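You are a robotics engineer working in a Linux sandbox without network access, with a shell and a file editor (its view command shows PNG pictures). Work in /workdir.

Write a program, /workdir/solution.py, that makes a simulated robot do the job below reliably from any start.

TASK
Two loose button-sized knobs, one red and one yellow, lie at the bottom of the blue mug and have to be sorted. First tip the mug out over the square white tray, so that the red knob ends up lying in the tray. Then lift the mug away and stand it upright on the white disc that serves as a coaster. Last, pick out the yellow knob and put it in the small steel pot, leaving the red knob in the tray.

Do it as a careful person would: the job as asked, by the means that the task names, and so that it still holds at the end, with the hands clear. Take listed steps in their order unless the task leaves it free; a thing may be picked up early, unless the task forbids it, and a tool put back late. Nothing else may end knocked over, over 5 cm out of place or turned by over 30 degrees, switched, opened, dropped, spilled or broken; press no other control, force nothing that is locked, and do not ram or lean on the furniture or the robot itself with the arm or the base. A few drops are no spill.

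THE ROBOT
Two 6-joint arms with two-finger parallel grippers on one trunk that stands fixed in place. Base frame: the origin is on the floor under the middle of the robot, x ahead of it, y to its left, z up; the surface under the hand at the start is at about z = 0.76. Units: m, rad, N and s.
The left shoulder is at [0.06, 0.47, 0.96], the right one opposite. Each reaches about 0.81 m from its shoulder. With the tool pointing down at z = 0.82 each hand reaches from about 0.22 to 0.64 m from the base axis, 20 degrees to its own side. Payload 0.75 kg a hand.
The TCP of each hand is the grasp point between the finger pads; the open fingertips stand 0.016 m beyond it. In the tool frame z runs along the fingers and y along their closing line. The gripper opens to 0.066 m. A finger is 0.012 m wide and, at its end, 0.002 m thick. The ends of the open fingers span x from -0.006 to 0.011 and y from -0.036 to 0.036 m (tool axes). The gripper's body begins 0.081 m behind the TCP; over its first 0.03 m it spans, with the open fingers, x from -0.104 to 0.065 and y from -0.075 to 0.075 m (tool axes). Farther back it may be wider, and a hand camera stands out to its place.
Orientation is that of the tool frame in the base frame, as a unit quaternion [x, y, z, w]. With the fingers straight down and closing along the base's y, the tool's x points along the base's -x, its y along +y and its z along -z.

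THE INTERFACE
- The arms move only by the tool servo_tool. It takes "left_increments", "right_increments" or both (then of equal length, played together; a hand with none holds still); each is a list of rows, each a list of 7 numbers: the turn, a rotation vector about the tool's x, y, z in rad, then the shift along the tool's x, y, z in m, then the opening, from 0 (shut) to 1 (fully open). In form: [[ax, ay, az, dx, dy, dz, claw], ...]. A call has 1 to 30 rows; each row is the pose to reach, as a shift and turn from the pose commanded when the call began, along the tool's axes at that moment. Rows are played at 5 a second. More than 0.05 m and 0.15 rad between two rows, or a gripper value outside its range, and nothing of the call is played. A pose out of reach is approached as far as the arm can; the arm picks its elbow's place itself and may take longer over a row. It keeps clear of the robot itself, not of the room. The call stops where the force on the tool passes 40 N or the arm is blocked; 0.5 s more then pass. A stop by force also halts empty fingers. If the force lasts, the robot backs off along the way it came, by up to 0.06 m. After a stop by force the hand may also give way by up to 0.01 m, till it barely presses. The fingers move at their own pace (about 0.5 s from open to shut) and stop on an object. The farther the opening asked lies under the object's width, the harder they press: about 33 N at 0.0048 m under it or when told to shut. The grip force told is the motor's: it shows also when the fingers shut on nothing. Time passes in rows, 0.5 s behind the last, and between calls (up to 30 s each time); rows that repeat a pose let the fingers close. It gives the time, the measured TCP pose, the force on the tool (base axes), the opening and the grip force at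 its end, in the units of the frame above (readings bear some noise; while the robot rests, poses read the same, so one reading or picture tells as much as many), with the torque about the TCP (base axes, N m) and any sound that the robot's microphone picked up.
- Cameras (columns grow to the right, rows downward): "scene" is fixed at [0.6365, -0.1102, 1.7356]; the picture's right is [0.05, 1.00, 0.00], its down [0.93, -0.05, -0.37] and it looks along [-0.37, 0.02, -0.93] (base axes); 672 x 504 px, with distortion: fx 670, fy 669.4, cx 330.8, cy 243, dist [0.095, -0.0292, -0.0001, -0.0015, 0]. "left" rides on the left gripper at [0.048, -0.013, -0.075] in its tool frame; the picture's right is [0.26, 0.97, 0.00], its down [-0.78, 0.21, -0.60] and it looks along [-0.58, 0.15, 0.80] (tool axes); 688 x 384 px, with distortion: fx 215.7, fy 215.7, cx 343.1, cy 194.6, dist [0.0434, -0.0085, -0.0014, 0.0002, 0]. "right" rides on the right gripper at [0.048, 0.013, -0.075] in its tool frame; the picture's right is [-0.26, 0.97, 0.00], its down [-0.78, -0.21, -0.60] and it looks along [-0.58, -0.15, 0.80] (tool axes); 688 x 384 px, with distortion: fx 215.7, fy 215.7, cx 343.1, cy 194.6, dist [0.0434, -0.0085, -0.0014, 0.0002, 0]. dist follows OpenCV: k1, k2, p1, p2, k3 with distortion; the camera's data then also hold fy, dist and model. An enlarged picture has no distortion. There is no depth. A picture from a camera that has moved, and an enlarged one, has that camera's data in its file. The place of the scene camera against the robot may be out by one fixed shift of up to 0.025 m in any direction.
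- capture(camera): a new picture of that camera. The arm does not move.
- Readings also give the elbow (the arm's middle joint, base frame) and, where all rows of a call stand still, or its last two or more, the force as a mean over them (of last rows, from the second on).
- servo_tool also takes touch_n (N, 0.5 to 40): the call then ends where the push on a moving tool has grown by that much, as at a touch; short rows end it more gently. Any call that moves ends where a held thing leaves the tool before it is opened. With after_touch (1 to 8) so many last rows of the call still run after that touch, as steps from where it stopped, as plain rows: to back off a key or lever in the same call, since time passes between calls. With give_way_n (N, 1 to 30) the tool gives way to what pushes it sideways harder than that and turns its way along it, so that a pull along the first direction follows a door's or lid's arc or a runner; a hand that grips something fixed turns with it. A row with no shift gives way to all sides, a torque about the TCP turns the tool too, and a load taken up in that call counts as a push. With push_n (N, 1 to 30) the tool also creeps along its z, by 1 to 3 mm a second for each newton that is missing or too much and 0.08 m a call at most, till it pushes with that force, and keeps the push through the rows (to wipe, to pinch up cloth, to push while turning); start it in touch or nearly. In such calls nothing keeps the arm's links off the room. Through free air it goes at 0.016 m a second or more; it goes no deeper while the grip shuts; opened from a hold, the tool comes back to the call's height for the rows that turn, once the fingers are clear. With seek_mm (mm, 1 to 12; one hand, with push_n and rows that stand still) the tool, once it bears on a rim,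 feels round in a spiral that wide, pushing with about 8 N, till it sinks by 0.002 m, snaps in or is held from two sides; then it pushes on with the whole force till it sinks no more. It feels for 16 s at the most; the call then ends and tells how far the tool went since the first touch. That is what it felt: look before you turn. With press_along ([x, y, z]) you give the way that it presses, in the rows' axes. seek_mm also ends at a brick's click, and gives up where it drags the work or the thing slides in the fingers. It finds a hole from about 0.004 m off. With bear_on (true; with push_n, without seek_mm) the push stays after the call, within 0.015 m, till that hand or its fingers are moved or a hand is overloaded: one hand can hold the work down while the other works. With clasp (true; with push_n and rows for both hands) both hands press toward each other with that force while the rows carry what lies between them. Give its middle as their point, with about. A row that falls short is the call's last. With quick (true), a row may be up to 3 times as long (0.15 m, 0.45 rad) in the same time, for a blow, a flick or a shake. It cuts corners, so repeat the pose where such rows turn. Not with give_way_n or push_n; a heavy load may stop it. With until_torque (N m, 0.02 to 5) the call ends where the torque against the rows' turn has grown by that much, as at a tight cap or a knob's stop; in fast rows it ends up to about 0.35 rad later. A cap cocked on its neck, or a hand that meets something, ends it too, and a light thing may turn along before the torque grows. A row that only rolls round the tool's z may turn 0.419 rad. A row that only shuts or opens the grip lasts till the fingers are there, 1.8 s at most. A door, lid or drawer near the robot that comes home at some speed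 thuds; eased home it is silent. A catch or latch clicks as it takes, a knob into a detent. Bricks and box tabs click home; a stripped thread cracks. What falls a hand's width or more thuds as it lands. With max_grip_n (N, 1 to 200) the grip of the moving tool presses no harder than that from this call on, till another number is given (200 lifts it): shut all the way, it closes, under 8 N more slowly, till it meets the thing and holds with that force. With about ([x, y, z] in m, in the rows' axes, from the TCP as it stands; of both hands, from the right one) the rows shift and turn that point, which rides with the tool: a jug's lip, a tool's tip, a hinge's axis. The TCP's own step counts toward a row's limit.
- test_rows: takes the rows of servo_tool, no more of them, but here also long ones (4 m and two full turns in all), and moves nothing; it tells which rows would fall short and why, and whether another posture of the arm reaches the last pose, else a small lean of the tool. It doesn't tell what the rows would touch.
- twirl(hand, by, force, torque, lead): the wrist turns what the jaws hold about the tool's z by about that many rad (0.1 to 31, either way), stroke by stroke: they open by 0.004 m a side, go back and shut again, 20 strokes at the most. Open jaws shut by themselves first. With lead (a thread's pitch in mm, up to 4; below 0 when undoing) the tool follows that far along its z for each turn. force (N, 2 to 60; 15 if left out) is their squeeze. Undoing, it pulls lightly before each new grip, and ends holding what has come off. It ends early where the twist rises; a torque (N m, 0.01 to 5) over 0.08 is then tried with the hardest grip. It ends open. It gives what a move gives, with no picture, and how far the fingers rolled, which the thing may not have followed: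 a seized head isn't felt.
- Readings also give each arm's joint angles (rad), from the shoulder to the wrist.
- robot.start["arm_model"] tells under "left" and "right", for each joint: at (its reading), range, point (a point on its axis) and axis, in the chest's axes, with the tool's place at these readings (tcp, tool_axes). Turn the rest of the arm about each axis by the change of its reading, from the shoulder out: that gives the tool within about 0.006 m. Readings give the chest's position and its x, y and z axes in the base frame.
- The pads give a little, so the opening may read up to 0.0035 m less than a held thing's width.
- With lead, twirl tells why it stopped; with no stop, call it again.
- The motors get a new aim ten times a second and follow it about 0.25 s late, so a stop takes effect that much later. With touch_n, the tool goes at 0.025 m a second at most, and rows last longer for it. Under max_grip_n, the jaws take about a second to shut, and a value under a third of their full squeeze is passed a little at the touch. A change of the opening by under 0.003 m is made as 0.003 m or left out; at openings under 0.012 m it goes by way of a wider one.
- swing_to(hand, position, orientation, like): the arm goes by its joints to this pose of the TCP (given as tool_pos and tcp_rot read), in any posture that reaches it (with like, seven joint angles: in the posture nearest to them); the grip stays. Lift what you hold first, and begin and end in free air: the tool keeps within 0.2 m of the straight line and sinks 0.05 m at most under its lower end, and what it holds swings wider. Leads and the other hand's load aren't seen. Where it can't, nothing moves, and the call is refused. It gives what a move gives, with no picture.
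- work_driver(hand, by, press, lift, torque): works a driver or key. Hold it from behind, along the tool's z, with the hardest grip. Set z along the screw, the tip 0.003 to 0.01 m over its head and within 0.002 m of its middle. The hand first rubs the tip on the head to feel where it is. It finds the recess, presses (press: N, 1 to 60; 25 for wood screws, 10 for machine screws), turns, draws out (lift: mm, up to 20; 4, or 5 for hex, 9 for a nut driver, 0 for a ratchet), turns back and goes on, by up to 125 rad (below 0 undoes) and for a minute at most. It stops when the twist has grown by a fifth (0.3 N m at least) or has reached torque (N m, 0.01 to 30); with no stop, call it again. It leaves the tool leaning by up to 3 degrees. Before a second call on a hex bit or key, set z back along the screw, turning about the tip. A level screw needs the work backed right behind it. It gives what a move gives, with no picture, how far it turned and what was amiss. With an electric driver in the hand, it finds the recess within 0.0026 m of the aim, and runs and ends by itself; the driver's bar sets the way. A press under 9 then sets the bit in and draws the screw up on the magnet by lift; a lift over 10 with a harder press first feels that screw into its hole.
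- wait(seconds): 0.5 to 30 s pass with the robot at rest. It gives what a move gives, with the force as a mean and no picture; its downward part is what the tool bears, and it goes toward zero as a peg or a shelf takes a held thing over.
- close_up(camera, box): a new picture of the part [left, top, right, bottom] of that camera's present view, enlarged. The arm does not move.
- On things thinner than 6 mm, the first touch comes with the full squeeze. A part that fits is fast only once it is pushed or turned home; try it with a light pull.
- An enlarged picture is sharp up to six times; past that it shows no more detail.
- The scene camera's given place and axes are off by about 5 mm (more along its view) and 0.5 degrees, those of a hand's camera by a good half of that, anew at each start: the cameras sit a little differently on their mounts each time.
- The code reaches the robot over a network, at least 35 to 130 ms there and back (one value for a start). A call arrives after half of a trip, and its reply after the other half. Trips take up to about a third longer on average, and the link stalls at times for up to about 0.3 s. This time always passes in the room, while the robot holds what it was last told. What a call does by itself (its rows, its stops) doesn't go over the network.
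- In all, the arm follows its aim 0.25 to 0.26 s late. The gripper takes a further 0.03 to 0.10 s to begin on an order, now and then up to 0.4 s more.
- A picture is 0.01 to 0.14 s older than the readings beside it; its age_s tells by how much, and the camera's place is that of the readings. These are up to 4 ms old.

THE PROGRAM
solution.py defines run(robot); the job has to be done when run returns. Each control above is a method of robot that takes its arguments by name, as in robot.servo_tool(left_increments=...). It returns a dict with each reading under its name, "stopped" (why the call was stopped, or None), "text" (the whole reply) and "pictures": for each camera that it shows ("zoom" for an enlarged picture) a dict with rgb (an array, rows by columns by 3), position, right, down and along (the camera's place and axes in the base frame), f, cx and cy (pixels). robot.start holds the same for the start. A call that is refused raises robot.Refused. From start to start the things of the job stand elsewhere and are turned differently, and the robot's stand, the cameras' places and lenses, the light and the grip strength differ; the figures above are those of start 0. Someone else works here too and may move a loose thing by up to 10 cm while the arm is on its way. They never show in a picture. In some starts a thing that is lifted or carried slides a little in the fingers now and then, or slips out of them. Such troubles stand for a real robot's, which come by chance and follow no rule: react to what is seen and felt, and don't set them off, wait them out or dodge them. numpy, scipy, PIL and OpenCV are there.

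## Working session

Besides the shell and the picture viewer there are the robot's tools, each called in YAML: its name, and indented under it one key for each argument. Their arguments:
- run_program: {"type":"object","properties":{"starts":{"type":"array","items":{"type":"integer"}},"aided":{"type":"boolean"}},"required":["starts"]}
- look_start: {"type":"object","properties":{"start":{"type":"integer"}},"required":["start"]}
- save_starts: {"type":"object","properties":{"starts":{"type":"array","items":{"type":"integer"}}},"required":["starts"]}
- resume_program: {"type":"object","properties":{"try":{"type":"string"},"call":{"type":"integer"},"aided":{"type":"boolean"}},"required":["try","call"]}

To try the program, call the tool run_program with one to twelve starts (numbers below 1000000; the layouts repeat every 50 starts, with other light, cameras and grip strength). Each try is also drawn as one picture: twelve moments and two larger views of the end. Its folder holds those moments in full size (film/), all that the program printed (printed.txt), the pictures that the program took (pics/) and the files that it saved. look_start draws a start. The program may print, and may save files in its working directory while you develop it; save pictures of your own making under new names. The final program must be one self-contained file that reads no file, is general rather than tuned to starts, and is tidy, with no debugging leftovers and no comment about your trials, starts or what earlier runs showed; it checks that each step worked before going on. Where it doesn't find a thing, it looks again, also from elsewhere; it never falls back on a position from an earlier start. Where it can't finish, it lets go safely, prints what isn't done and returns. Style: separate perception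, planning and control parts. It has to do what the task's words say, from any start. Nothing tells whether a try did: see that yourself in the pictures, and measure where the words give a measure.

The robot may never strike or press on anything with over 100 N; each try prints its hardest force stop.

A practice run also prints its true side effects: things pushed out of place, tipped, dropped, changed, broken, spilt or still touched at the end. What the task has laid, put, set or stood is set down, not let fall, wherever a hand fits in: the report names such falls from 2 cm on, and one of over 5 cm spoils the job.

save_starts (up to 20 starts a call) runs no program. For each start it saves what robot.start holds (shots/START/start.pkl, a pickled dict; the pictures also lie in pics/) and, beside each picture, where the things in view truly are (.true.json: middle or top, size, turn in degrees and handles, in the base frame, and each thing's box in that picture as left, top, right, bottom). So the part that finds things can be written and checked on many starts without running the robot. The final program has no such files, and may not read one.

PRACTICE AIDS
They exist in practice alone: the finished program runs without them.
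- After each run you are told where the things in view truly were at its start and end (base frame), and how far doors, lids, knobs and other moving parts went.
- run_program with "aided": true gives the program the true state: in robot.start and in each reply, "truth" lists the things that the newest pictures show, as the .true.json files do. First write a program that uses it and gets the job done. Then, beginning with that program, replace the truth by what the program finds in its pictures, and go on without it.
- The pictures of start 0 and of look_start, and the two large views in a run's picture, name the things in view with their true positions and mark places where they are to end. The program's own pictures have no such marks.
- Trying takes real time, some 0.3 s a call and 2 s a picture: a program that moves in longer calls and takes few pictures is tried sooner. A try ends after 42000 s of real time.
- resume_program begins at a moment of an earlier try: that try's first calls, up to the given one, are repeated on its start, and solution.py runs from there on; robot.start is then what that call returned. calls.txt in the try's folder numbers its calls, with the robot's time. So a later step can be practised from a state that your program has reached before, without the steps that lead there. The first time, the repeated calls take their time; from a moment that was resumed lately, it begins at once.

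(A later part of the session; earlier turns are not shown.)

```bash
cd /workdir; cat dev/src/a_base.py dev/src/b_view.py
```

```text
"""Tip two knobs out of a mug into a tray, stand the mug on a disc, put the yellow knob in a pot.

The parts, in order: geometry, perception, planning, control, and the steps of the job.
Units are metres, radians and newtons. A pose is a 4 x 4 matrix in the base frame.
"""
import itertools
from collections import namedtuple

import cv2
import numpy as np
from scipy.spatial.transform import Rotation

# ======================================================================================
# Geometry: the things, poses and the arm
# ======================================================================================

TABLE = 0.76
TRAY_HALF, TRAY_HEIGHT, TRAY_FLOOR, TRAY_INNER = 0.12, 0.03, 0.003, 0.114
DISC_RADIUS, DISC_HEIGHT = 0.06, 0.001
POT_RADIUS, POT_HEIGHT, POT_FLOOR = 0.047, 0.085, 0.007
MUG_RADIUS, MUG_HEIGHT, MUG_WALL = 0.039, 0.095, 0.004
KNOB_RADIUS, KNOB_TOP_RADIUS, KNOB_HEIGHT = 0.01, 0.008, 0.016
# Middle line of the handle in the mug's frame: x toward the handle, z up from the foot.
HANDLE = np.array([[0.043, 0, 0.0775], [0.0495, 0, 0.0804], [0.0595, 0, 0.0763], [0.067, 0, 0.0662],
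                   [0.069, 0, 0.054], [0.065, 0, 0.040], [0.056, 0, 0.0256], [0.0446, 0, 0.0166]])

FULL_OPENING = 0.066
UPPER_ARM, ELBOW_KINK, FOREARM, HAND_LENGTH = np.hypot(0.3, 0.06), np.arctan2(0.06, 0.3), 0.3, 0.2
SHOULDER = {"left": np.array([0.06, 0.47, 0.96]), "right": np.array([0.06, -0.47, 0.96])}
# The left arm counts its waist and both rolls the other way round.
JOINT_SIGNS = {"left": np.array([-1, 1, 1, -1, 1, -1]), "right": np.ones(6)}
TOOL_IN_WRIST = np.array([[0.0, 0, 1], [0, 1, 0], [-1, 0, 0]])

X, Y, Z = np.eye(3)


def unit(v):
    return v / np.maximum(np.linalg.norm(v, axis=-1, keepdims=True), 1e-12)


def wrap(angle):
    return (angle + np.pi) % (2 * np.pi) - np.pi


def heading(angle):
    return np.array([np.cos(angle), np.sin(angle), 0.0])


def bearing(v):
    return np.arctan2(v[1], v[0])


def turn(rotation_vector):
    return cv2.Rodrigues(np.asarray(rotation_vector, float))[0]


def turn_vector(matrix):
    return Rotation.from_matrix(matrix).as_rotvec()


def pose(rotation=None, position=(0, 0, 0)):
    result = np.eye(4)
    if rotation is not None:
        result[:3, :3] = rotation
    result[:3, 3] = position
    return result


def upright(position, yaw=0.0):
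    return pose(turn(Z * yaw), position)


def inverse(p):
    return pose(p[:3, :3].T, -p[:3, :3].T @ p[:3, 3])


def apply(p, points):
    return points @ p[:3, :3].T + p[:3, 3]


def shifted(p, shift):
    return pose(p[:3, :3], p[:3, 3] + shift)


def nudged(p, twist):
    """The pose turned about its own origin and shifted, both along the outer axes."""
    return pose(turn(twist[:3]) @ p[:3, :3], p[:3, 3] + twist[3:])


def twist_between(a, b):
    return np.r_[turn_vector(b[:3, :3] @ a[:3, :3].T), b[:3, 3] - a[:3, 3]]


def between(a, b, step=0.02, angle=0.1):
    """Poses along the straight way from a (left out) to b."""
    twist = twist_between(a, b)
    count = int(max(1, np.ceil(np.linalg.norm(twist[3:]) / step), np.ceil(np.linalg.norm(twist[:3]) / angle)))
    return [nudged(a, twist * k / count) for k in range(1, count + 1)]


def pointing(azimuth, lean):
    """Tool axes for fingers that lean from straight down toward an azimuth, hand camera trailing."""
    return turn(Z * azimuth) @ turn(Y * (np.pi - lean))


def arm_chain(side, joints):
    """The elbow, the wrist and the tool's pose at these joint angles."""
    q = joints * JOINT_SIGNS[side]
    waist = turn(Z * q[0])
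    elbow = SHOULDER[side] + UPPER_ARM * (waist @ turn(Y * (q[1] + ELBOW_KINK)))[:, 2]
    forearm = waist @ turn(Y * (q[1] + q[2] - np.pi / 2))
    wrist = elbow + FOREARM * forearm[:, 0]
    axes = forearm @ turn(X * q[3]) @ turn(Y * q[4]) @ turn(X * q[5]) @ TOOL_IN_WRIST
    return elbow, wrist, pose(axes, wrist + HAND_LENGTH * axes[:, 2])


def tool_at(side, joints):
    return arm_chain(side, joints)[2]


def postures(side, tool):
    """The joint angles, elbow up, that reach a tool pose: none, or one for each bend of the wrist."""
    reach = tool[:3, 3] - HAND_LENGTH * tool[:3, 2] - SHOULDER[side]
    cosine = (reach @ reach - UPPER_ARM ** 2 - FOREARM ** 2) / (2 * UPPER_ARM * FOREARM)
    if abs(cosine) > 1:
        return []
    bend, waist = np.arccos(cosine), bearing(reach)
    lean = np.arctan2(np.hypot(*reach[:2]), reach[2]) - np.arctan2(FOREARM * np.sin(bend), UPPER_ARM + FOREARM * cosine)
    w = (turn(Z * waist) @ turn(Y * (lean + bend - np.pi / 2))).T @ tool[:3, :3] @ TOOL_IN_WRIST.T
    return [JOINT_SIGNS[side] * [waist, lean - ELBOW_KINK, bend + ELBOW_KINK, np.arctan2(s * w[1, 0], -s * w[2, 0]),
                                 s * np.arccos(np.clip(w[0, 0], -1, 1)), np.arctan2(s * w[0, 1], s * w[0, 2])]
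            for s in (1, -1)]


def ring(radius, height, count):
    """Points of a level circle, anticlockwise, and their tangents."""
    angles = np.arange(count) * 2 * np.pi / count
    outward = np.c_[np.cos(angles), np.sin(angles), np.zeros(count)]
    return radius * outward + height * Z, np.cross(Z, outward)


class Failure(Exception):
    """A step can't be carried out."""


# ======================================================================================
# Perception: pictures, outlines of the things, and a filter that also calibrates the arms
# ======================================================================================

# Kinds of edge: three named after what lies on the inner side, a thin bright rim, and a
# glinting rim, which shows as a bright line in places and as a step of either sense in others.
LIGHT, BLUE, DARK, RIM, GLINT = range(5)
# Cross-sections of a finger: place along the tool's z, half width, thickness.
FINGER = [(0.016, 0.005, 0.002), (-0.01, 0.011, 0.010), (-0.036, 0.019, 0.019), (-0.048, 0.028, 0.022)]
FINGER_ROOT = [(-0.05, 0.026, 0.048), (-0.072, 0.026, 0.048)]

Reading = namedtuple("Reading", "side joints tool width")
Outline = namedtuple("Outline", "points tangents kinds")


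def finger_corners(width, sign, sections=FINGER, margin=0.0):
    return np.array([[x, sign * (width / 2 + y), z + margin] for z, half, thick in sections
                     for x in (-half - margin, half + margin) for y in (-margin, thick + margin)])


class View:
    """One picture, freed of distortion. `reading` is that of the arm that carries the camera."""

    def __init__(self, picture, reading=None):
        self.reading = reading
        self.focal = np.array([picture["f"], picture.get("fy", picture["f"])])
        self.centre = np.array([picture["cx"], picture["cy"]])
        axes = np.c_[picture["right"], picture["down"], picture["along"]]
        self.camera = pose(Rotation.from_matrix(axes).as_matrix(), picture["position"])
        rgb = picture["rgb"]
        self.size = np.array(rgb.shape[1::-1])
        self.clear = np.ones(rgb.shape[:2], np.uint8)
        if "dist" in picture:
            lens = np.array([[self.focal[0], 0, self.centre[0]], [0, self.focal[1], self.centre[1]], [0, 0, 1]])
            maps = cv2.initUndistortRectifyMap(lens, np.array(picture["dist"]), None, lens, rgb.shape[1::-1], cv2.CV_32FC1)
            rgb = cv2.remap(rgb, *maps, cv2.INTER_CUBIC, borderMode=cv2.BORDER_REPLICATE)
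            self.clear = cv2.remap(self.clear, *maps, cv2.INTER_NEAREST)
        self.frame = self.clear.copy()
        self.rgb = cv2.GaussianBlur(rgb.astype(np.float32), (0, 0), 0.7)
        light = self.rgb.mean(axis=2) / 255
        around = cv2.blur(light, (41, 41)) + 0.15
        blue = (self.rgb[..., 2] - self.rgb[..., 0]) / 255 / np.sqrt(around) / 2
        self.channels = {LIGHT: light, BLUE: blue, DARK: -light, RIM: light, GLINT: light / np.sqrt(around)}
        if reading is not None:
            for sign in (1, -1):
                for sections in (FINGER[:3], FINGER_ROOT):
                    self.hide(apply(reading.tool, finger_corners(reading.width, sign, sections, 0.0025)), self.camera)

    def project(self, points, camera):
        local = (points - camera[:3, 3]) @ camera[:3, :3]
        return local[..., :2] / np.maximum(local[..., 2:], 1e-3) * self.focal + self.centre

    def ray(self, pixel, camera):
        return camera[:3, :3] @ np.r_[(pixel - self.centre) / self.focal, 1]

    def on_level(self, pixel, camera, height):
        """Where the ray through a pixel meets a level plane."""
        ray = self.ray(pixel, camera)
        return camera[:3, 3] + ray * (height - camera[2, 3]) / ray[2]

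    def hide(self, points, camera):
        """Leave out of all searches what the convex body round these points covers."""
        ahead = (points - camera[:3, 3]) @ camera[:3, 2] > 0.002
        if ahead.sum() > 2:
            corners = np.clip(self.project(points[ahead], camera), -2e4, 2e4).astype(np.int32)
            cv2.fillConvexPoly(self.clear, cv2.convexHull(corners), 0)

    @staticmethod
    def sample(image, pixels):
        grid = np.clip(pixels, -1e4, 1e4).astype(np.float32).reshape(len(pixels), -1, 2)
        smooth = cv2.INTER_NEAREST if image.dtype == np.uint8 else cv2.INTER_LINEAR
        return cv2.remap(image, grid[..., 0], grid[..., 1], smooth).reshape(pixels.shape[:-1] + image.shape[2:])

    def normals(self, points, tangents, camera):
        """The pixels of outline points and the outward normals there."""
        pixels = self.project(points, camera)
        along = unit(self.project(points + 1e-4 * tangents, camera) - pixels)
        return pixels, along[..., ::-1] * [-1, 1]

    def edges(self, outline, camera, reach):
        """Search across an outline for its edges: their pixels, normals, which were found, which could be seen."""
        pixels, normals = self.normals(outline.points, outline.tangents, camera)
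        span = int(np.clip(0.006 * self.focal[0] / np.linalg.norm(outline.points.mean(axis=0) - camera[:3, 3]), 4, 12))
        steps = np.arange(-2 * reach - span, 2 * reach + span + 1) / 2
        probes = pixels[:, None] + steps[:, None] * normals[:, None]
        sideways = (normals[:, ::-1] * [1, -1])[:, None]
        profile, free = np.zeros(probes.shape[:2]), np.zeros(probes.shape[:2], bool)
        for kind in np.unique(outline.kinds):
            rows = outline.kinds == kind
            profile[rows] = np.mean([self.sample(self.channels[kind], probes[rows] + k * sideways[rows])
                                     for k in (-1.5, 0, 1.5)], axis=0)
            free[rows] = self.sample(self.frame if kind == DARK else self.clear, probes[rows]) > 0

        def moved(table, by):
            return table[:, span + by:len(steps) - span + by]

        kinds, step = outline.kinds[:, None], moved(profile, -2) - moved(profile, 2)
        ridge = (moved(profile, -1) + moved(profile, 1) - moved(profile, -span) - moved(profile, span)) / 2
        ridge -= 0.3 * np.abs(moved(profile, -span) - moved(profile, span))
        strength = np.select([kinds == RIM, kinds == GLINT], [ridge, np.maximum(2 * ridge, np.abs(step))], step)
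        strength *= moved(free, -span) & moved(free, span)
        # A white thing's border leads from bright to dark, unlike the shadings within it.
        contrast = moved(profile, -2) / (np.abs(np.minimum(moved(profile, 2), moved(profile, 4))) + 0.08)
        offsets = steps[span:-span]
        chosen = (strength * np.where(kinds == LIGHT, contrast, 1) * np.exp(-0.5 * (offsets / reach) ** 2)).argmax(axis=1)
        peak = (strength * (np.abs(np.arange(len(offsets)) - chosen[:, None]) <= 3)).argmax(axis=1).clip(1, len(offsets) - 2)
        before, top, after = (strength[np.arange(len(peak)), peak + k] for k in (-1, 0, 1))
        offset = offsets[peak] + 0.5 * np.clip(0.5 * (before - after) / np.minimum(before - 2 * top + after, -1e-6), -1, 1)
        visible = free[:, len(steps) // 2 - span - 2] & free[:, len(steps) // 2 + span + 2]
        return pixels + offset[:, None] * normals, normals, visible & (top > 0.025) & (before > 0) & (after > 0), visible


def outline_of(*parts):
    """Join parts given as (points, tangents, kind). Seen from the camera, outlines run anticlockwise."""
    return Outline(np.vstack([p[0] for p in parts]), np.vstack([np.broadcast_to(p[1], p[0].shape) for p in parts]),
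                   np.concatenate([np.full(len(p[0]), p[2]) for p in parts]))


def joined(outlines):
    return Outline(*(np.concatenate(parts) for parts in zip(*outlines)))


def placed(outline, p):
    return Outline(apply(p, outline.points), outline.tangents @ p[:3, :3].T, outline.kinds)


def flanks(eye, radius, heights, kind):
    """The two straight sides of a standing cylinder as seen from the eye."""
    distance = np.hypot(*eye[:2])
    if distance < radius + 0.2 * abs(eye[2]) or distance < 1.3 * radius:
        return []
    spread = np.arccos(radius / distance)
    return [(radius * heading(bearing(eye) + s * spread) + heights[:, None] * Z, s * Z, kind) for s in (1, -1)]


def behind_cylinder(points, eye, radius, height):
    """Which points a standing cylinder hides, or shows itself behind."""
    ray = points - eye
    a, b = (ray[:, :2] ** 2).sum(axis=1) + 1e-12, ray[:, :2] @ eye[:2]
    square = b ** 2 - a * (eye[:2] @ eye[:2] - radius ** 2)
    root = np.sqrt(np.maximum(square, 0))
    levels = eye[2] + ray[:, 2] * np.array([(-b - root) / a, (-b + root) / a])
    return (square > 0) & (levels.min(axis=0) < height) & (levels.max(axis=0) > 0)


def tray_outline(eye):
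    along = np.linspace(-0.104, 0.104, 18)[:, None]
    sides = [heading(k * np.pi / 2) for k in range(4)]
    return outline_of(*[(TRAY_HALF * d + along * np.cross(Z, d) + TRAY_HEIGHT * Z, np.cross(Z, d), LIGHT) for d in sides])


def disc_outline(eye):
    return outline_of((*ring(DISC_RADIUS - 0.0013, DISC_HEIGHT, 32), LIGHT))


def pot_outline(eye):
    floor, tangents = ring(POT_RADIUS - 0.003, POT_FLOOR, 24)
    at_rim = floor + (eye - floor) * (POT_HEIGHT - POT_FLOOR) / (eye[2] - POT_FLOOR)
    shows = np.hypot(*at_rim[:, :2].T) < POT_RADIUS - 0.004
    return outline_of((*ring(POT_RADIUS - 0.0005, POT_HEIGHT, 36), GLINT), (floor[shows], tangents[shows], LIGHT))


def mug_body_outline(eye):
    parts = flanks(eye, MUG_RADIUS, np.linspace(0.01, 0.085, 8), BLUE)
    parts.append((*ring(MUG_RADIUS - MUG_WALL / 2, MUG_HEIGHT - 0.001, 36), RIM))
    foot, tangents = ring(MUG_RADIUS - 0.001, 0.002, 24)
    faces = (unit(foot * [1, 1, 0]) * unit((eye - foot) * [1, 1, 0])).sum(axis=1) > 0.3
    return outline_of(*parts, (foot[faces], tangents[faces], BLUE))


def handle_outline(eye):
    """Both sides of the handle's tube, where the mug's body is not in line with them."""
    middle, tangents = (HANDLE[1:] + HANDLE[:-1]) / 2, unit(np.diff(HANDLE, axis=0))
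    middle, tangents = np.vstack([middle, HANDLE[1:-1]]), np.vstack([tangents, unit(HANDLE[2:] - HANDLE[:-2])])
    across = unit(np.cross(tangents, eye - middle))
    half = np.hypot(0.0065 * across[:, 1], 0.0045 * np.hypot(across[:, 0], across[:, 2]))[:, None]
    parts = []
    for s in (1, -1):
        points = middle + s * half * across
< truncated lines 325-355 >
...     at, step = pixels[:, kinds == kind], across[:, kinds == kind]
        values = np.array([view.sample(view.channels[kind], at + s * step) for s in (-1, -1 / 3, 1 / 3, 1)])
        inner, outer = values[[0, 0, 1, 2]], values[[3, 1, 2, 3]]
        if kind == LIGHT:
            score = np.log((inner + 0.08) / (outer + 0.08)).clip(-0.6, 0.6) / 0.6 * (inner / 0.45).clip(0, 1)
        elif kind == BLUE:
            score = ((inner - outer) / 0.12).clip(-1, 1) * ((inner + 0.03) / 0.07).clip(0, 1)
        elif kind == RIM:
            score = ((values[1:3].max(axis=0) - values[[0, 3]].mean(axis=0)) / 0.12).clip(-1, 1)[None]
        else:
            score = (np.abs(inner - outer) / 0.12).clip(0, 1)
        shows = view.sample(view.clear, at - step) * view.sample(view.clear, at + step)
        scores[:, kinds == kind] = shows * (score[0] + 2 * score.max(axis=0)) / 3
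    return scores.sum(axis=1)


def match_shifted(view, camera, outline, shifts, slack):
    """The same for an outline in space at many shifts, with the slack in metres."""
    points = outline.points + shifts[:, None]
    distance = np.linalg.norm(points.mean(axis=1) - camera[:3, 3], axis=1)[:, None, None]
    return match(view, *view.normals(points, outline.tangents, camera), outline.kinds, slack * view.focal[0] / distance)


def candidates(view, camera, name, level, count=4):
    """The likeliest places of a thing on the table, best first, as (x, y, yaw)."""
    step, cell = {"tray": (0.01, 0.14), "disc": (0.005, 0.09)}.get(name, (0.003, 0.06))
    axis = np.arange(-cell / 2, cell / 2, step)
    shifts = np.array([(x, y, 0) for x in axis for y in axis])
    shape = mug_body_outline if name == "mug" else OUTLINES[name]
    found = []
    for x, y in itertools.product(*(np.arange(low + cell / 2, high + cell / 2, cell) for low, high in WORKSPACE)):
        for yaw in np.arange(12) * np.pi / 24 if name == "tray" else [0.0]:
            place = upright([x, y, level], yaw)
            outline = placed(shape(apply(inverse(place), camera[:3, 3])), place)
            scores = match_shifted(view, camera, outline, shifts, step) / len(outline.points)
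            found.append((scores.max(), np.r_[shifts[scores.argmax(), :2] + [x, y], yaw]))
    best = []
    for score, place in sorted(found, key=lambda item: -item[0]):
        if score > 0.15 and len(best) < count and all(np.hypot(*(place - other)[:2]) > 0.03 for other in best):
            best.append(place)
    return best


def handle_direction(view, camera, foot):
    """The yaw at which the handle stands out from the mug, or None if it doesn't show."""
    yaws, scores = np.arange(120) * np.pi / 60, []
    for yaw in yaws:
        place = upright(foot, yaw)
        outline = placed(handle_outline(apply(inverse(place), camera[:3, 3])), place)
        scores.append(match_shifted(view, camera, outline, np.zeros((1, 3)), 0.004)[0] if len(outline.points) else 0)
    return yaws[np.argmax(scores)] if max(scores) > 4 else None


def slopes_of(function, state, free):
    """The derivatives of a function that depends on the entries `free` alone."""
    values = function(state)
    slopes = np.zeros((len(values), len(state)))
    for index in free:
        slopes[:, index] = (function(state + 1e-6 * (np.arange(len(state)) == index)) - values) / 1e-6
    return slopes


def solve(residuals, start, information, prior, scale, free):
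    """Robust Gauss-Newton under a Gaussian prior. Only the entries `free` enter the residuals."""
    state = start.copy()
    for _ in range(3):
        errors, slopes = residuals(state), slopes_of(residuals, state, free)
        weighted = slopes / (1 + (errors / scale) ** 2)[:, None] ** 2 / World.EDGE_NOISE ** 2
        total = information + weighted.T @ slopes
        state -= np.linalg.solve(total, weighted.T @ errors + information @ (state - prior))
    return state, total


class World:
    """A Kalman filter over the things' places and over what the arms and cameras misread.

    Each arm has joint offsets, a shift of its foot, a misplacement of its camera, and a `drift`:
    the rest of its error, which holds only near the posture in which it was seen.
    """

    EDGE_NOISE = 1.5
    DRIFT = np.r_[np.full(3, 0.006), np.full(3, 0.002)]
    UNKNOWN = np.array([0.05, 0.05, 0.5])

    def __init__(self):
        spreads = {"scene": np.r_[np.full(3, 0.01), np.full(3, 0.015)], **{name: self.UNKNOWN for name in OUTLINES}}
        for side in SHOULDER:
            spreads[side, "joints"] = np.array([0.02, 0.015, 0.015, 0.05, 0.035, 0.05])
            spreads[side, "foot"] = np.full(3, 0.003)
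            spreads[side, "mount"] = np.r_[np.full(3, 0.005), np.full(3, 0.0015)]
            spreads[side, "drift"] = self.DRIFT
        ends = np.cumsum([len(s) for s in spreads.values()])
        self.slots = {key: np.arange(end - len(s), end) for (key, s), end in zip(spreads.items(), ends)}
        self.state = np.zeros(ends[-1])
        self.covariance = np.diag(np.concatenate(list(spreads.values())) ** 2)
        self.levels = dict.fromkeys(OUTLINES, TABLE)
        self.known = set()
        self.handle_known = False
        # From where to where in x the table is known to be there and free of devices.
        self.free_span = [np.inf, -np.inf]
        self.seen_from = {side: np.zeros(6) for side in SHOULDER}

    # ---- what the estimate says ----

    def thing(self, name, state=None):
        x, y, yaw = (self.state if state is None else state)[self.slots[name]]
        return upright([x, y, self.levels[name]], yaw)

    def place(self, name):
        return self.thing(name)[:3, 3]

    def drift_share(self, side, joints):
        return np.exp(-(np.linalg.norm(joints - self.seen_from[side]) / 1.0) ** 2)

    def true_tool(self, side, joints, state=None):
        state = self.state if state is None else state
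        tool = shifted(tool_at(side, joints + state[self.slots[side, "joints"]]), state[self.slots[side, "foot"]])
        return nudged(tool, self.drift_share(side, joints) * state[self.slots[side, "drift"]])

    def joints_for(self, side, tool, near):
        """The joint readings, nearest to `near`, at which the tool truly has this pose; None if out of reach."""
        offsets = self.state[self.slots[side, "joints"]]
        joints = near
        for _ in range(2):
            drift = self.drift_share(side, joints) * self.state[self.slots[side, "drift"]]
            options = postures(side, shifted(nudged(tool, -drift), -self.state[self.slots[side, "foot"]]))
            if not options:
                return None
            joints = min((near + wrap(q - offsets - near) for q in options), key=lambda q: np.abs(q - near).sum())
        return joints

    def camera(self, view, state=None):
        state = self.state if state is None else state
        if view.reading is None:
            return nudged(view.camera, state[self.slots["scene"]])
        side, joints, tool, _ = view.reading
        return self.true_tool(side, joints, state) @ nudged(inverse(tool) @ view.camera, state[self.slots[side, "mount"]])

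    # ---- changing the estimate ----

    def assume(self, name, place, spread=UNKNOWN):
        """Put a thing at (x, y, yaw), forgetting all that was known of it."""
        slots = self.slots[name]
        self.state[slots] = place
        self.covariance[slots, :] = self.covariance[:, slots] = 0
        self.covariance[slots, slots] = np.square(spread)
        self.known.add(name)

    def widen_free_span(self):
        """Where things stand, the table is free."""
        for name in self.known:
            x = apply(self.thing(name), OUTLINES[name](Z).points)[:, 0]
            self.free_span = [min(self.free_span[0], x.min()), max(self.free_span[1], x.max() + 0.005)]

    def age(self, view):
        """Let the drift fade with the change of posture, and allow that the things have crept."""
        for name in self.known:
            self.covariance[self.slots[name], self.slots[name]] += np.square([0.001, 0.001, 0.008])
        if view.reading is not None:
            side, joints = view.reading[:2]
            slots, share = self.slots[side, "drift"], self.drift_share(side, joints)
            self.state[slots] *= share
            self.covariance[slots, :] *= share
            self.covariance[:, slots] *= share
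            self.covariance[slots, slots] += (1.02 - share ** 2) * self.DRIFT ** 2
            self.seen_from[side] = joints

    def outline(self, name, camera, state):
        """A thing's outline in its own frame, without what the mug or the pot hides of it."""
        place = self.thing(name, state)
        shape = mug_body_outline if name == "mug" and not self.handle_known else OUTLINES[name]
        outline = shape(apply(inverse(place), camera[:3, 3]))
        shows = np.ones(len(outline.points), bool)
        for other, height in (("mug", MUG_HEIGHT), ("pot", POT_HEIGHT)):
            if other != name and other in self.known:
                foot = self.thing(other, state)[:3, 3]
                points, eye = apply(place, outline.points) - foot, camera[:3, 3] - foot
                farther = np.hypot(*(points - eye)[:, :2].T) > np.hypot(*eye[:2]) - RADII[other]
                shows &= ~(farther & behind_cylinder(points, eye, RADII[other] + 0.004, height + 0.004))
        return Outline(*(part[shows] for part in outline))

    def involved(self, view, names):
        """The entries of the state that bear on where these things show in a view."""
        keys = ["scene"] if view.reading is None else [(view.reading.side, k) for k in ("joints", "foot", "mount", "drift")]
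        return np.concatenate([self.slots[key] for key in keys + list(names)])

    def align(self, view, names):
        """A first guess of the state, by trying out the three ways in which the picture is least certain."""
        camera, parts = self.camera(view), {}
        for name in names:
            outline = self.outline(name, camera, self.state)
            pixels = view.project(apply(self.thing(name), outline.points), camera)
            parts[name] = Outline(*(part[(np.abs(pixels - view.centre) < 0.55 * view.size).all(axis=1)] for part in outline))
        whole = joined(placed(part, self.thing(name)) for name, part in parts.items())
        if len(whole.points) < 16:
            return self.state

        def shown(state):
            return view.project(np.vstack([apply(self.thing(n, state), p.points) for n, p in parts.items()]), self.camera(view, state)).ravel()

        root = np.linalg.cholesky(self.covariance)
        ways, sizes, mixes = np.linalg.svd(slopes_of(shown, self.state, self.involved(view, names)) @ root, full_matrices=False)
        spreads = sizes[:3] / np.sqrt(len(whole.points))
        slack = max(4.0, 0.3 * np.prod(spreads) ** (1 / 3))
        grid = np.array(list(itertools.product(*(np.arange(-n, n + 1) * slack / s for s in spreads for n in [int(3.3 * s / slack)]))))
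        pixels, normals = view.normals(whole.points, whole.tangents, camera)
        placings = pixels + (grid * sizes[:3] @ ways[:, :3].T).reshape(len(grid), -1, 2)
        scores = match(view, placings, normals, whole.kinds, slack) - 0.3 * (grid ** 2).sum(axis=1)
        return self.state + root @ (grid[scores.argmax()] @ mixes[:3])

    def fit(self, view, name, state):
        """Fit a thing to a picture, from a guess of the state. Keeps the result, and says so, if it is borne out."""
        information, free = np.linalg.inv(self.covariance), self.involved(view, [name])
        scale = view.focal[0] / np.linalg.norm(self.place(name) - view.camera[:3, 3])
        for reach in np.round(np.geomspace(max(7, 0.012 * scale), max(3, 0.003 * scale), 5)):
            camera = self.camera(view, state)
            outline = self.outline(name, camera, state)
            if len(outline.points) < 16:
                return False
            pixels, normals, found, visible = view.edges(placed(outline, self.thing(name, state)), camera, reach)
            if found.sum() < 16:
                return False

            def errors(trial):
                shown = view.project(apply(self.thing(name, trial), outline.points[found]), self.camera(view, trial))
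                return ((shown - pixels[found]) * normals[found]).sum(axis=1)

            state, total = solve(errors, state, information, self.state, reach / 1.5, free)
        change = state - self.state
        good = (np.abs(errors(state)) < 0.45 * reach).sum() >= max(16, 0.7 * visible.sum()) and change @ information @ change < 25
        if good:
            self.state, self.covariance = state, np.linalg.inv(total)
        return good

    def plausible(self, name, place):
        """Whether a thing can stand there: only the mug may stand on the tray or the disc."""
        others = [other for other in self.known - {name} if {name, other} not in ({"mug", "tray"}, {"mug", "disc"})]
        return all(np.hypot(*(place[:2] - self.place(other)[:2])) > 0.75 * (RADII[name] + RADII[other]) for other in others)

    def search(self, view, name):
        """Look for a thing all over the table."""
        before = self.state.copy(), self.covariance.copy(), set(self.known), self.handle_known
        for place in candidates(view, self.camera(view), name, self.levels[name]):
            if self.plausible(name, place):
                self.assume(name, place)
                self.handle_known &= name != "mug"
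                if self.fit(view, name, self.state):
                    return True
                self.state, self.covariance, self.known, self.handle_known = before[0].copy(), before[1].copy(), set(before[2]), before[3]
        return False

    def find_handle(self, view):
        """Turn the mug to where its handle shows."""
        yaw = handle_direction(view, self.camera(view), self.place("mug"))
        slot = self.slots["mug"][2]
        if yaw is not None and not (self.handle_known and abs(wrap(yaw - self.state[slot])) < 0.15):
            self.covariance[slot, :] = self.covariance[:, slot] = 0
            self.state[slot], self.covariance[slot, slot] = yaw, 0.1 ** 2
            self.handle_known = True
            self.fit(view, "mug", self.state)
        return yaw is not None

    def observe(self, view, wanted=()):
        """Update from a picture; the `wanted` things are searched for if they aren't where they were.

        Returns the names of what was seen; "handle" counts as a thing of its own.
        """
        self.age(view)
        seen = set()
        for _ in range(2):
            for name in OUTLINES:
                if name in self.known - seen and self.fit(view, name, self.align(view, [name] if seen else self.known)):
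                    seen.add(name)
            if not seen:
                break
        seen.update(name for name in OUTLINES if name in set(wanted) - seen and self.search(view, name))
        if "mug" in seen and self.find_handle(view):
            seen.add("handle")
        return seen
```

```bash
cd /workdir; sed -n 176,215p dev/src/b_view.py
```

```text
    across = unit(np.cross(tangents, eye - middle))
    half = np.hypot(0.0065 * across[:, 1], 0.0045 * np.hypot(across[:, 0], across[:, 2]))[:, None]
    parts = []
    for s in (1, -1):
        points = middle + s * half * across
        shows = ~behind_cylinder(points, eye, MUG_RADIUS + 0.002, MUG_HEIGHT + 0.002)
        parts.append((points[shows], s * tangents[shows], BLUE))
    return outline_of(*parts)


def mug_outline(eye):
    return joined([mug_body_outline(eye), handle_outline(eye)])


def finger_outline(width):
    """The edges of the fingers that border the gap between them, in the tool's frame."""
    parts = []
    for sign in (1, -1):
        (z0, half0, _), (z1, half1, _) = FINGER[0], FINGER[2]
        a, b = np.array([-half0, sign * width / 2, z0]), np.array([-half1, sign * width / 2, z1])
        parts.append((a + np.linspace(0.05, 0.8, 8)[:, None] * (b - a), sign * unit(b - a), DARK))
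    return outline_of(*parts)


OUTLINES = {"tray": tray_outline, "disc": disc_outline, "mug": mug_outline, "pot": pot_outline}
RADII = {"tray": TRAY_HALF, "disc": DISC_RADIUS, "pot": POT_RADIUS, "mug": MUG_RADIUS}
# The part of the table that the arms can work on: x, then y.
WORKSPACE = ((0.2, 0.62), (-0.55, 0.55))


def match(view, pixels, normals, kinds, slack):
    """How well each of many placings of an outline fits the picture, if it may be off by `slack` pixels."""
    across = np.broadcast_to(normals * np.maximum(slack, 2.0), pixels.shape)
    scores = np.zeros(pixels.shape[:2])
    for kind in np.unique(kinds):
        at, step = pixels[:, kinds == kind], across[:, kinds == kind]
        values = np.array([view.sample(view.channels[kind], at + s * step) for s in (-1, -1 / 3, 1 / 3, 1)])
        inner, outer = values[[0, 0, 1, 2]], values[[3, 1, 2, 3]]
        if kind == LIGHT:
            score = np.log((inner + 0.08) / (outer + 0.08)).clip(-0.6, 0.6) / 0.6 * (inner / 0.45).clip(0, 1)
```

```bash
cd /workdir; cat dev/src/c_plan.py
```

```text
# ======================================================================================
# Planning: the room as obstacles, ways through it, grips and places
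# ======================================================================================

# Joint ranges, a little inside the true ones and away from a straight elbow or wrist.
LOWEST = np.array([-2.9, -1.7, 0.42, -2.9, 0.3, -2.9])
HIGHEST = np.array([2.9, 1.15, 2.95, 2.9, 2.1, 2.9])
# The devices behind the things, and the robot's own platform.
DEVICE_TOP, PLATFORM_FRONT, PLATFORM_TOP = 0.838, 0.19, 0.835
RIM_DEPTH, RIM_OPENING = 0.02, 0.034

Obstacle = namedtuple("Obstacle", "top distance")
Grip = namedtuple("Grip", "tool opening")


def lattice(low, high, spacing=0.015):
    """Points on the surface of a box."""
    axes = [np.linspace(a, b, int(np.ceil((b - a) / spacing)) + 1) for a, b in zip(low, high)]
    points = np.array(list(itertools.product(*axes)))
    return points[(np.isclose(points, low) | np.isclose(points, high)).any(axis=1)]


# Finger rail, hand camera, the bracket opposite it, and the housing, in the tool's frame.
HAND_PARTS = [lattice((-0.037, -0.075, -0.118), (0.031, 0.075, -0.098)), lattice((0.034, -0.027, -0.105), (0.063, 0.027, -0.078)),
              lattice((-0.12, -0.023, -0.15), (-0.04, 0.023, -0.103)), lattice((-0.035, -0.032, -0.17), (0.03, 0.032, -0.12))]
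MUG_POINTS = np.vstack([ring(MUG_RADIUS, height, 20)[0] for height in np.linspace(0, MUG_HEIGHT, 5)] + [np.zeros((1, 3))]
                       + [HANDLE + [0.005, s * 0.008, 0] for s in (1, -1)])


def finger_points(width):
    levels = np.linspace(FINGER[0][0], FINGER[-1][0], 11)
    table = np.array(FINGER[::-1]).T
    sections = [(z, np.interp(z, table[0], table[1]), np.interp(z, table[0], table[2])) for z in levels] + FINGER_ROOT
    return np.vstack([finger_corners(width, sign, sections) for sign in (1, -1)])


def hand_points(width, load=None):
    """The hand, and the points of what it holds, in the tool's frame."""
    return np.vstack([finger_points(width), *HAND_PARTS] + ([] if load is None else [load]))


def round_obstacle(centre, radius, top):
    return Obstacle(top, lambda p: np.hypot(*(p[:, :2] - centre[:2]).T) - radius)


class Room:
    """The obstacles as they stand now: shapes on the table, each up to its top."""

    def __init__(self, world, without=(), knobs=()):
        self.world = world
        tray = inverse(world.thing("tray"))
        wall = (TRAY_HALF + TRAY_INNER) / 2

        def from_tray_middle(points):
            return np.abs(apply(tray, points)[:, :2]).max(axis=1)

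        self.from_tray_middle = from_tray_middle
        self.floors = [Obstacle(TABLE, lambda p: -np.ones(len(p))), Obstacle(TABLE + TRAY_FLOOR, lambda p: from_tray_middle(p) - wall)]
        self.obstacles = [Obstacle(TABLE + TRAY_HEIGHT, lambda p: np.abs(from_tray_middle(p) - wall) - (TRAY_HALF - wall)),
                          Obstacle(DEVICE_TOP, lambda p: world.free_span[1] - p[:, 0]),
                          Obstacle(PLATFORM_TOP, lambda p: p[:, 0] - PLATFORM_FRONT)]
        if "pot" not in without:
            self.obstacles.append(round_obstacle(world.place("pot"), POT_RADIUS + 0.001, TABLE + POT_HEIGHT))
        if "mug" in world.known and "mug" not in without:
            mug = world.thing("mug")
            self.obstacles += [round_obstacle(mug[:3, 3], MUG_RADIUS, mug[2, 3] + MUG_HEIGHT),
                               round_obstacle(apply(mug, 0.055 * X), 0.021, mug[2, 3] + 0.087)]
        self.obstacles += [round_obstacle(knob.centre, KNOB_RADIUS + 0.002, knob.centre[2] + KNOB_RADIUS) for knob in knobs]

    def level(self, point):
        """The height of the surface under a point."""
        return TABLE + TRAY_FLOOR * (self.from_tray_middle(point[None])[0] < TRAY_HALF)

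    @staticmethod
    def spheres(side, tool, points):
        """Centres and radii that cover the hand's points, the wrist and the forearm."""
        options = postures(side, tool)
        wrist = tool[:3, 3] - HAND_LENGTH * tool[:3, 2]
        elbow = arm_chain(side, options[0])[0] if options else wrist
        arm = wrist + np.linspace(0, 0.6, 7)[:, None] * (elbow - wrist)
        return np.vstack([apply(tool, points), arm]), np.r_[np.zeros(len(points)), np.full(len(arm), 0.04)]

    def gap(self, centres, radii=0.0):
        """The least distance of spheres from the obstacles; the floors don't count."""
        gaps = []
        for top, distance in self.obstacles:
            beside, above = distance(centres), centres[:, 2] - top
            gaps.append((np.hypot(beside.clip(0), above.clip(0)) + np.maximum(beside, above).clip(None, 0) - radii).min())
        return min(gaps)

    def clearance(self, side, tool, points):
        return self.gap(*self.spheres(side, tool, points))

    def lowest(self, side, tool, points, margin):
        """The lowest height of the tool at which everything stays `margin` away from obstacles and floors."""
        centres, radii = self.spheres(side, tool, points)
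        rise = -np.inf
        for top, distance in self.floors + self.obstacles:
            square = (radii + margin) ** 2 - distance(centres).clip(0) ** 2
            rise = np.max((top + np.sqrt(square.clip(0)) - centres[:, 2])[square > 0], initial=rise)
        return tool[2, 3] + rise

    def raised(self, side, path, points, margin, slope=0.012):
        """The path, lifted where it comes too near anything, with ramps before and behind."""
        heights = np.array([max(tool[2, 3], self.lowest(side, tool, points, margin)) for tool in path])
        rises = heights - [tool[2, 3] for tool in path]
        index = np.arange(len(path))
        rises = (rises - slope * (np.abs(index[:, None] - index) - 1).clip(0)).max(axis=1)
        return [shifted(tool, rise * Z) for tool, rise in zip(path, rises)]


def within_limits(joints):
    return joints is not None and bool(((joints > LOWEST) & (joints < HIGHEST)).all())


def posture(world, side, tool):
    """The joint readings for a true pose of the tool, with the wrist bent the usual way; None if out of reach."""
    options = postures(side, tool)
    joints = world.joints_for(side, tool, options[0]) if options else None
    return joints if within_limits(joints) else None


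def strain(joints):
    """A measure that rises from 0 as the joints come near their limits."""
    return np.square((1 - np.minimum(joints - LOWEST, HIGHEST - joints) / 0.5).clip(0)).sum()


def track(world, side, path):
    """The postures along a path; None if it leaves the arm's reach or a joint would have to jump."""
    result = []
    for tool in path:
        result.append(posture(world, side, tool))
        if result[-1] is None or np.abs(result[-1] - result[-2:][0]).max() > 0.7:
            return None
    return result


def transit(room, side, start, goal, points, margin):
    """A way between two poses, led by the joints and lifted over what stands between; None if there is none."""
    world = room.world
    ends = [world.joints_for(side, tool, options[0]) for tool in (start, goal) for options in [postures(side, tool)] if options]
    if len(ends) < 2 or ends[0] is None or ends[1] is None:
        return None
    count = int(max(2, np.abs(ends[1] - ends[0]).max() / 0.13, np.linalg.norm((goal - start)[:3, 3]) / 0.02))
    path = []
    for share in np.linspace(0, 1, count + 1):
        tool = world.true_tool(side, ends[0] + share * (ends[1] - ends[0]))
        tool[2, 3] = start[2, 3] + share * (goal - start)[2, 3]
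        path.append(tool)
    path = room.raised(side, path, points, margin) + [goal]
    return path if all(postures(side, tool) for tool in path) and track(world, side, path[3:]) else None


def backed(tool, distance):
    return shifted(tool, -distance * tool[:3, 2])


def vantages(world, side, target, distance):
    """Poses from which the hand's camera has a clear view of a point, the steepest first."""
    outward = bearing(target - SHOULDER[side])
    for lean, swerve in itertools.product((-0.15, 0.1, 0.35, 0.6), (0, 0.7, -0.7)):
        axes = pointing(outward + swerve, lean)
        tool = pose(axes, target - axes @ (np.array([0.048, 0, -0.075]) + distance * unit(np.array([-0.2, 0, 1]))))
        joints = posture(world, side, tool)
        if joints is not None and joints[2] > LOWEST[2] + 0.15:
            yield tool


def rim_grips():
    """Upright pinches of the mug's wall, away from the handle: their azimuth and the tool in the mug's frame."""
    for azimuth, sign in itertools.product(np.radians(np.arange(60, 301, 15)), (1, -1)):
        outward = heading(azimuth)
        axes = np.c_[np.cross(sign * outward, -Z), sign * outward, -Z]
        yield azimuth, pose(axes, (MUG_RADIUS - 0.0025) * outward + (MUG_HEIGHT - RIM_DEPTH) * Z)


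def rim_grip_cost(room, side, mug, grip, above=0.07):
    """How awkward it is to take or leave the mug so; infinite if it can't be done."""
    tool = mug @ grip
    joints = [posture(room.world, side, backed(tool, distance)) for distance in (0, above)]
    gap = room.clearance(side, tool, hand_points(RIM_OPENING)) if joints[0] is not None and joints[1] is not None else 0
    return strain(joints[1]) + 3 * max(0, 1 - gap / 0.025) ** 2 if gap > 0.004 else np.inf


def ranked(options):
    """From pairs of cost and choice, the possible choices, the cheapest first."""
    return [choice for cost, choice in sorted(options, key=lambda option: option[0]) if np.isfinite(cost)]


def plan_rim_grips(room, side):
    """Ways to take the standing mug, the best first."""
    mug = room.world.thing("mug")
    return ranked((rim_grip_cost(room, side, mug, grip) + 0.3 * np.cos(azimuth), (azimuth, grip)) for azimuth, grip in rim_grips())


def plan_handover(room):
    """A free spot, in the tray or beside it, where the right hand can leave the mug and the left can take it."""
    world, options = room.world, []
    foot = ring(MUG_RADIUS, 0, 20)[0]
    for x, y in itertools.product(np.arange(0.28, 0.46, 0.01), np.arange(-0.12, 0.14, 0.01)):
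        spot = np.array([x, y, room.level(np.array([x, y, 0]))])
        gap = min(room.gap(spot + foot), np.hypot(*(spot - world.place("disc"))[:2]) - DISC_RADIUS - MUG_RADIUS)
        if gap > 0.012 and (spot[2] > TABLE or x > world.free_span[0] + MUG_RADIUS):
            reach = np.array([np.hypot(*(spot - shoulder)[:2]) for shoulder in SHOULDER.values()])
            options.append((np.square((reach - [0.5, 0.52]).clip(0) / 0.05).sum() + np.square(max(0, 0.045 - gap) / 0.015), spot))
    return ranked(options)[:1]


def plan_set_down(room, side, start, grip, spot):
    """A low way to stand the held mug on a spot: the path to above it, and the tool's last pose."""
    points, options = hand_points(MUG_WALL, apply(inverse(grip), MUG_POINTS)), []
    for yaw in np.arange(24) * np.pi / 12:
        mug = upright(spot, yaw)
        gap = room.gap(apply(mug, MUG_POINTS))
        cost = rim_grip_cost(room, side, mug, grip, 0.05) + 3 * max(0, 1 - gap / 0.025) ** 2 if gap > 0.004 else np.inf
        options.append((cost + 0.15 * np.linalg.norm(twist_between(start, mug @ grip)[:3]), (cost, mug @ grip)))
    ways = []
    for cost, tool in ranked(options)[:10]:
        path = transit(room, side, start, backed(tool, 0.03), points, 0.02)
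        if path:
            ways.append((cost + 0.01 * len(path) + 20 * max(step[2, 3] - tool[2, 3] for step in path), (path, tool)))
    return ranked(ways)[0] if ways else None


def tipped(azimuth, grip, direction, tilt, lip):
    """The tool's pose with the mug's pinched side uppermost, its foot toward `direction` and its lip at a point."""
    axes = turn(Z * direction) @ turn(-Y * tilt) @ turn(-Z * azimuth)
    return pose(axes, lip - axes @ (MUG_HEIGHT * Z - MUG_RADIUS * heading(azimuth))) @ grip


def plan_tipping(room, side, start, azimuth, grip, steepest):
    """A way to tip the held mug out low over the tray, in three parts: into line, up to level, and beyond."""
    world, points = room.world, hand_points(MUG_WALL, apply(inverse(grip), MUG_POINTS))
    tray, pouring, level, margin = world.thing("tray"), np.radians(106), np.radians(96), 0.011

    def low(direction, tilt, lip, margin):
        tool = tipped(azimuth, grip, direction, tilt, lip)
        for _ in range(2):
            tool[2, 3] = room.lowest(side, tool, points, margin)
        return tool

    options = []
    for u, v, direction in itertools.product(*[np.linspace(-0.06, 0.06, 7)] * 2, np.radians(np.arange(-180, 180, 10))):
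        lip = apply(tray, np.array([u, v, 0.05]))
        if np.cos(direction - bearing(lip - SHOULDER[side])) < 0:
            continue
        tool = tipped(azimuth, grip, direction, pouring, lip)
        joints = posture(world, side, tool)
        if joints is not None:
            height = low(direction, pouring, lip, margin)[2, 3] - tool[2, 3]
            # The knobs shoot on beyond the lip; they should come down in the middle of the tray.
            miss = np.hypot(*(lip - 0.045 * heading(direction) - tray[:3, 3])[:2])
            options.append((height / 0.01 + (miss / 0.035) ** 2 + strain(joints), (direction, lip)))
    for direction, lip in ranked(options)[:60]:
        beyond = [low(direction, tilt, lip, margin) for tilt in np.arange(level, steepest, 0.035)]
        wrists = [backed(tool, HAND_LENGTH)[:3, 3] for tool in (start, beyond[0])]
        tilting = []
        for share in np.linspace(0, 1, 25):
            tool = tipped(azimuth, grip, direction, share * level, lip)
            tool[:2, 3] = (wrists[0] + share * (wrists[1] - wrists[0]) + HAND_LENGTH * tool[:3, 2])[:2]
            tool[2, 3] = room.lowest(side, tool, points, 0.028 - 0.012 * share ** 4)
            tilting.append(tool)
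        tilting = room.raised(side, tilting, points, 0.016)
        if track(world, side, tilting + beyond):
            lining_up = transit(room, side, start, tilting[0], points, 0.02)
            if lining_up:
                return lining_up, tilting, beyond
    return None
```

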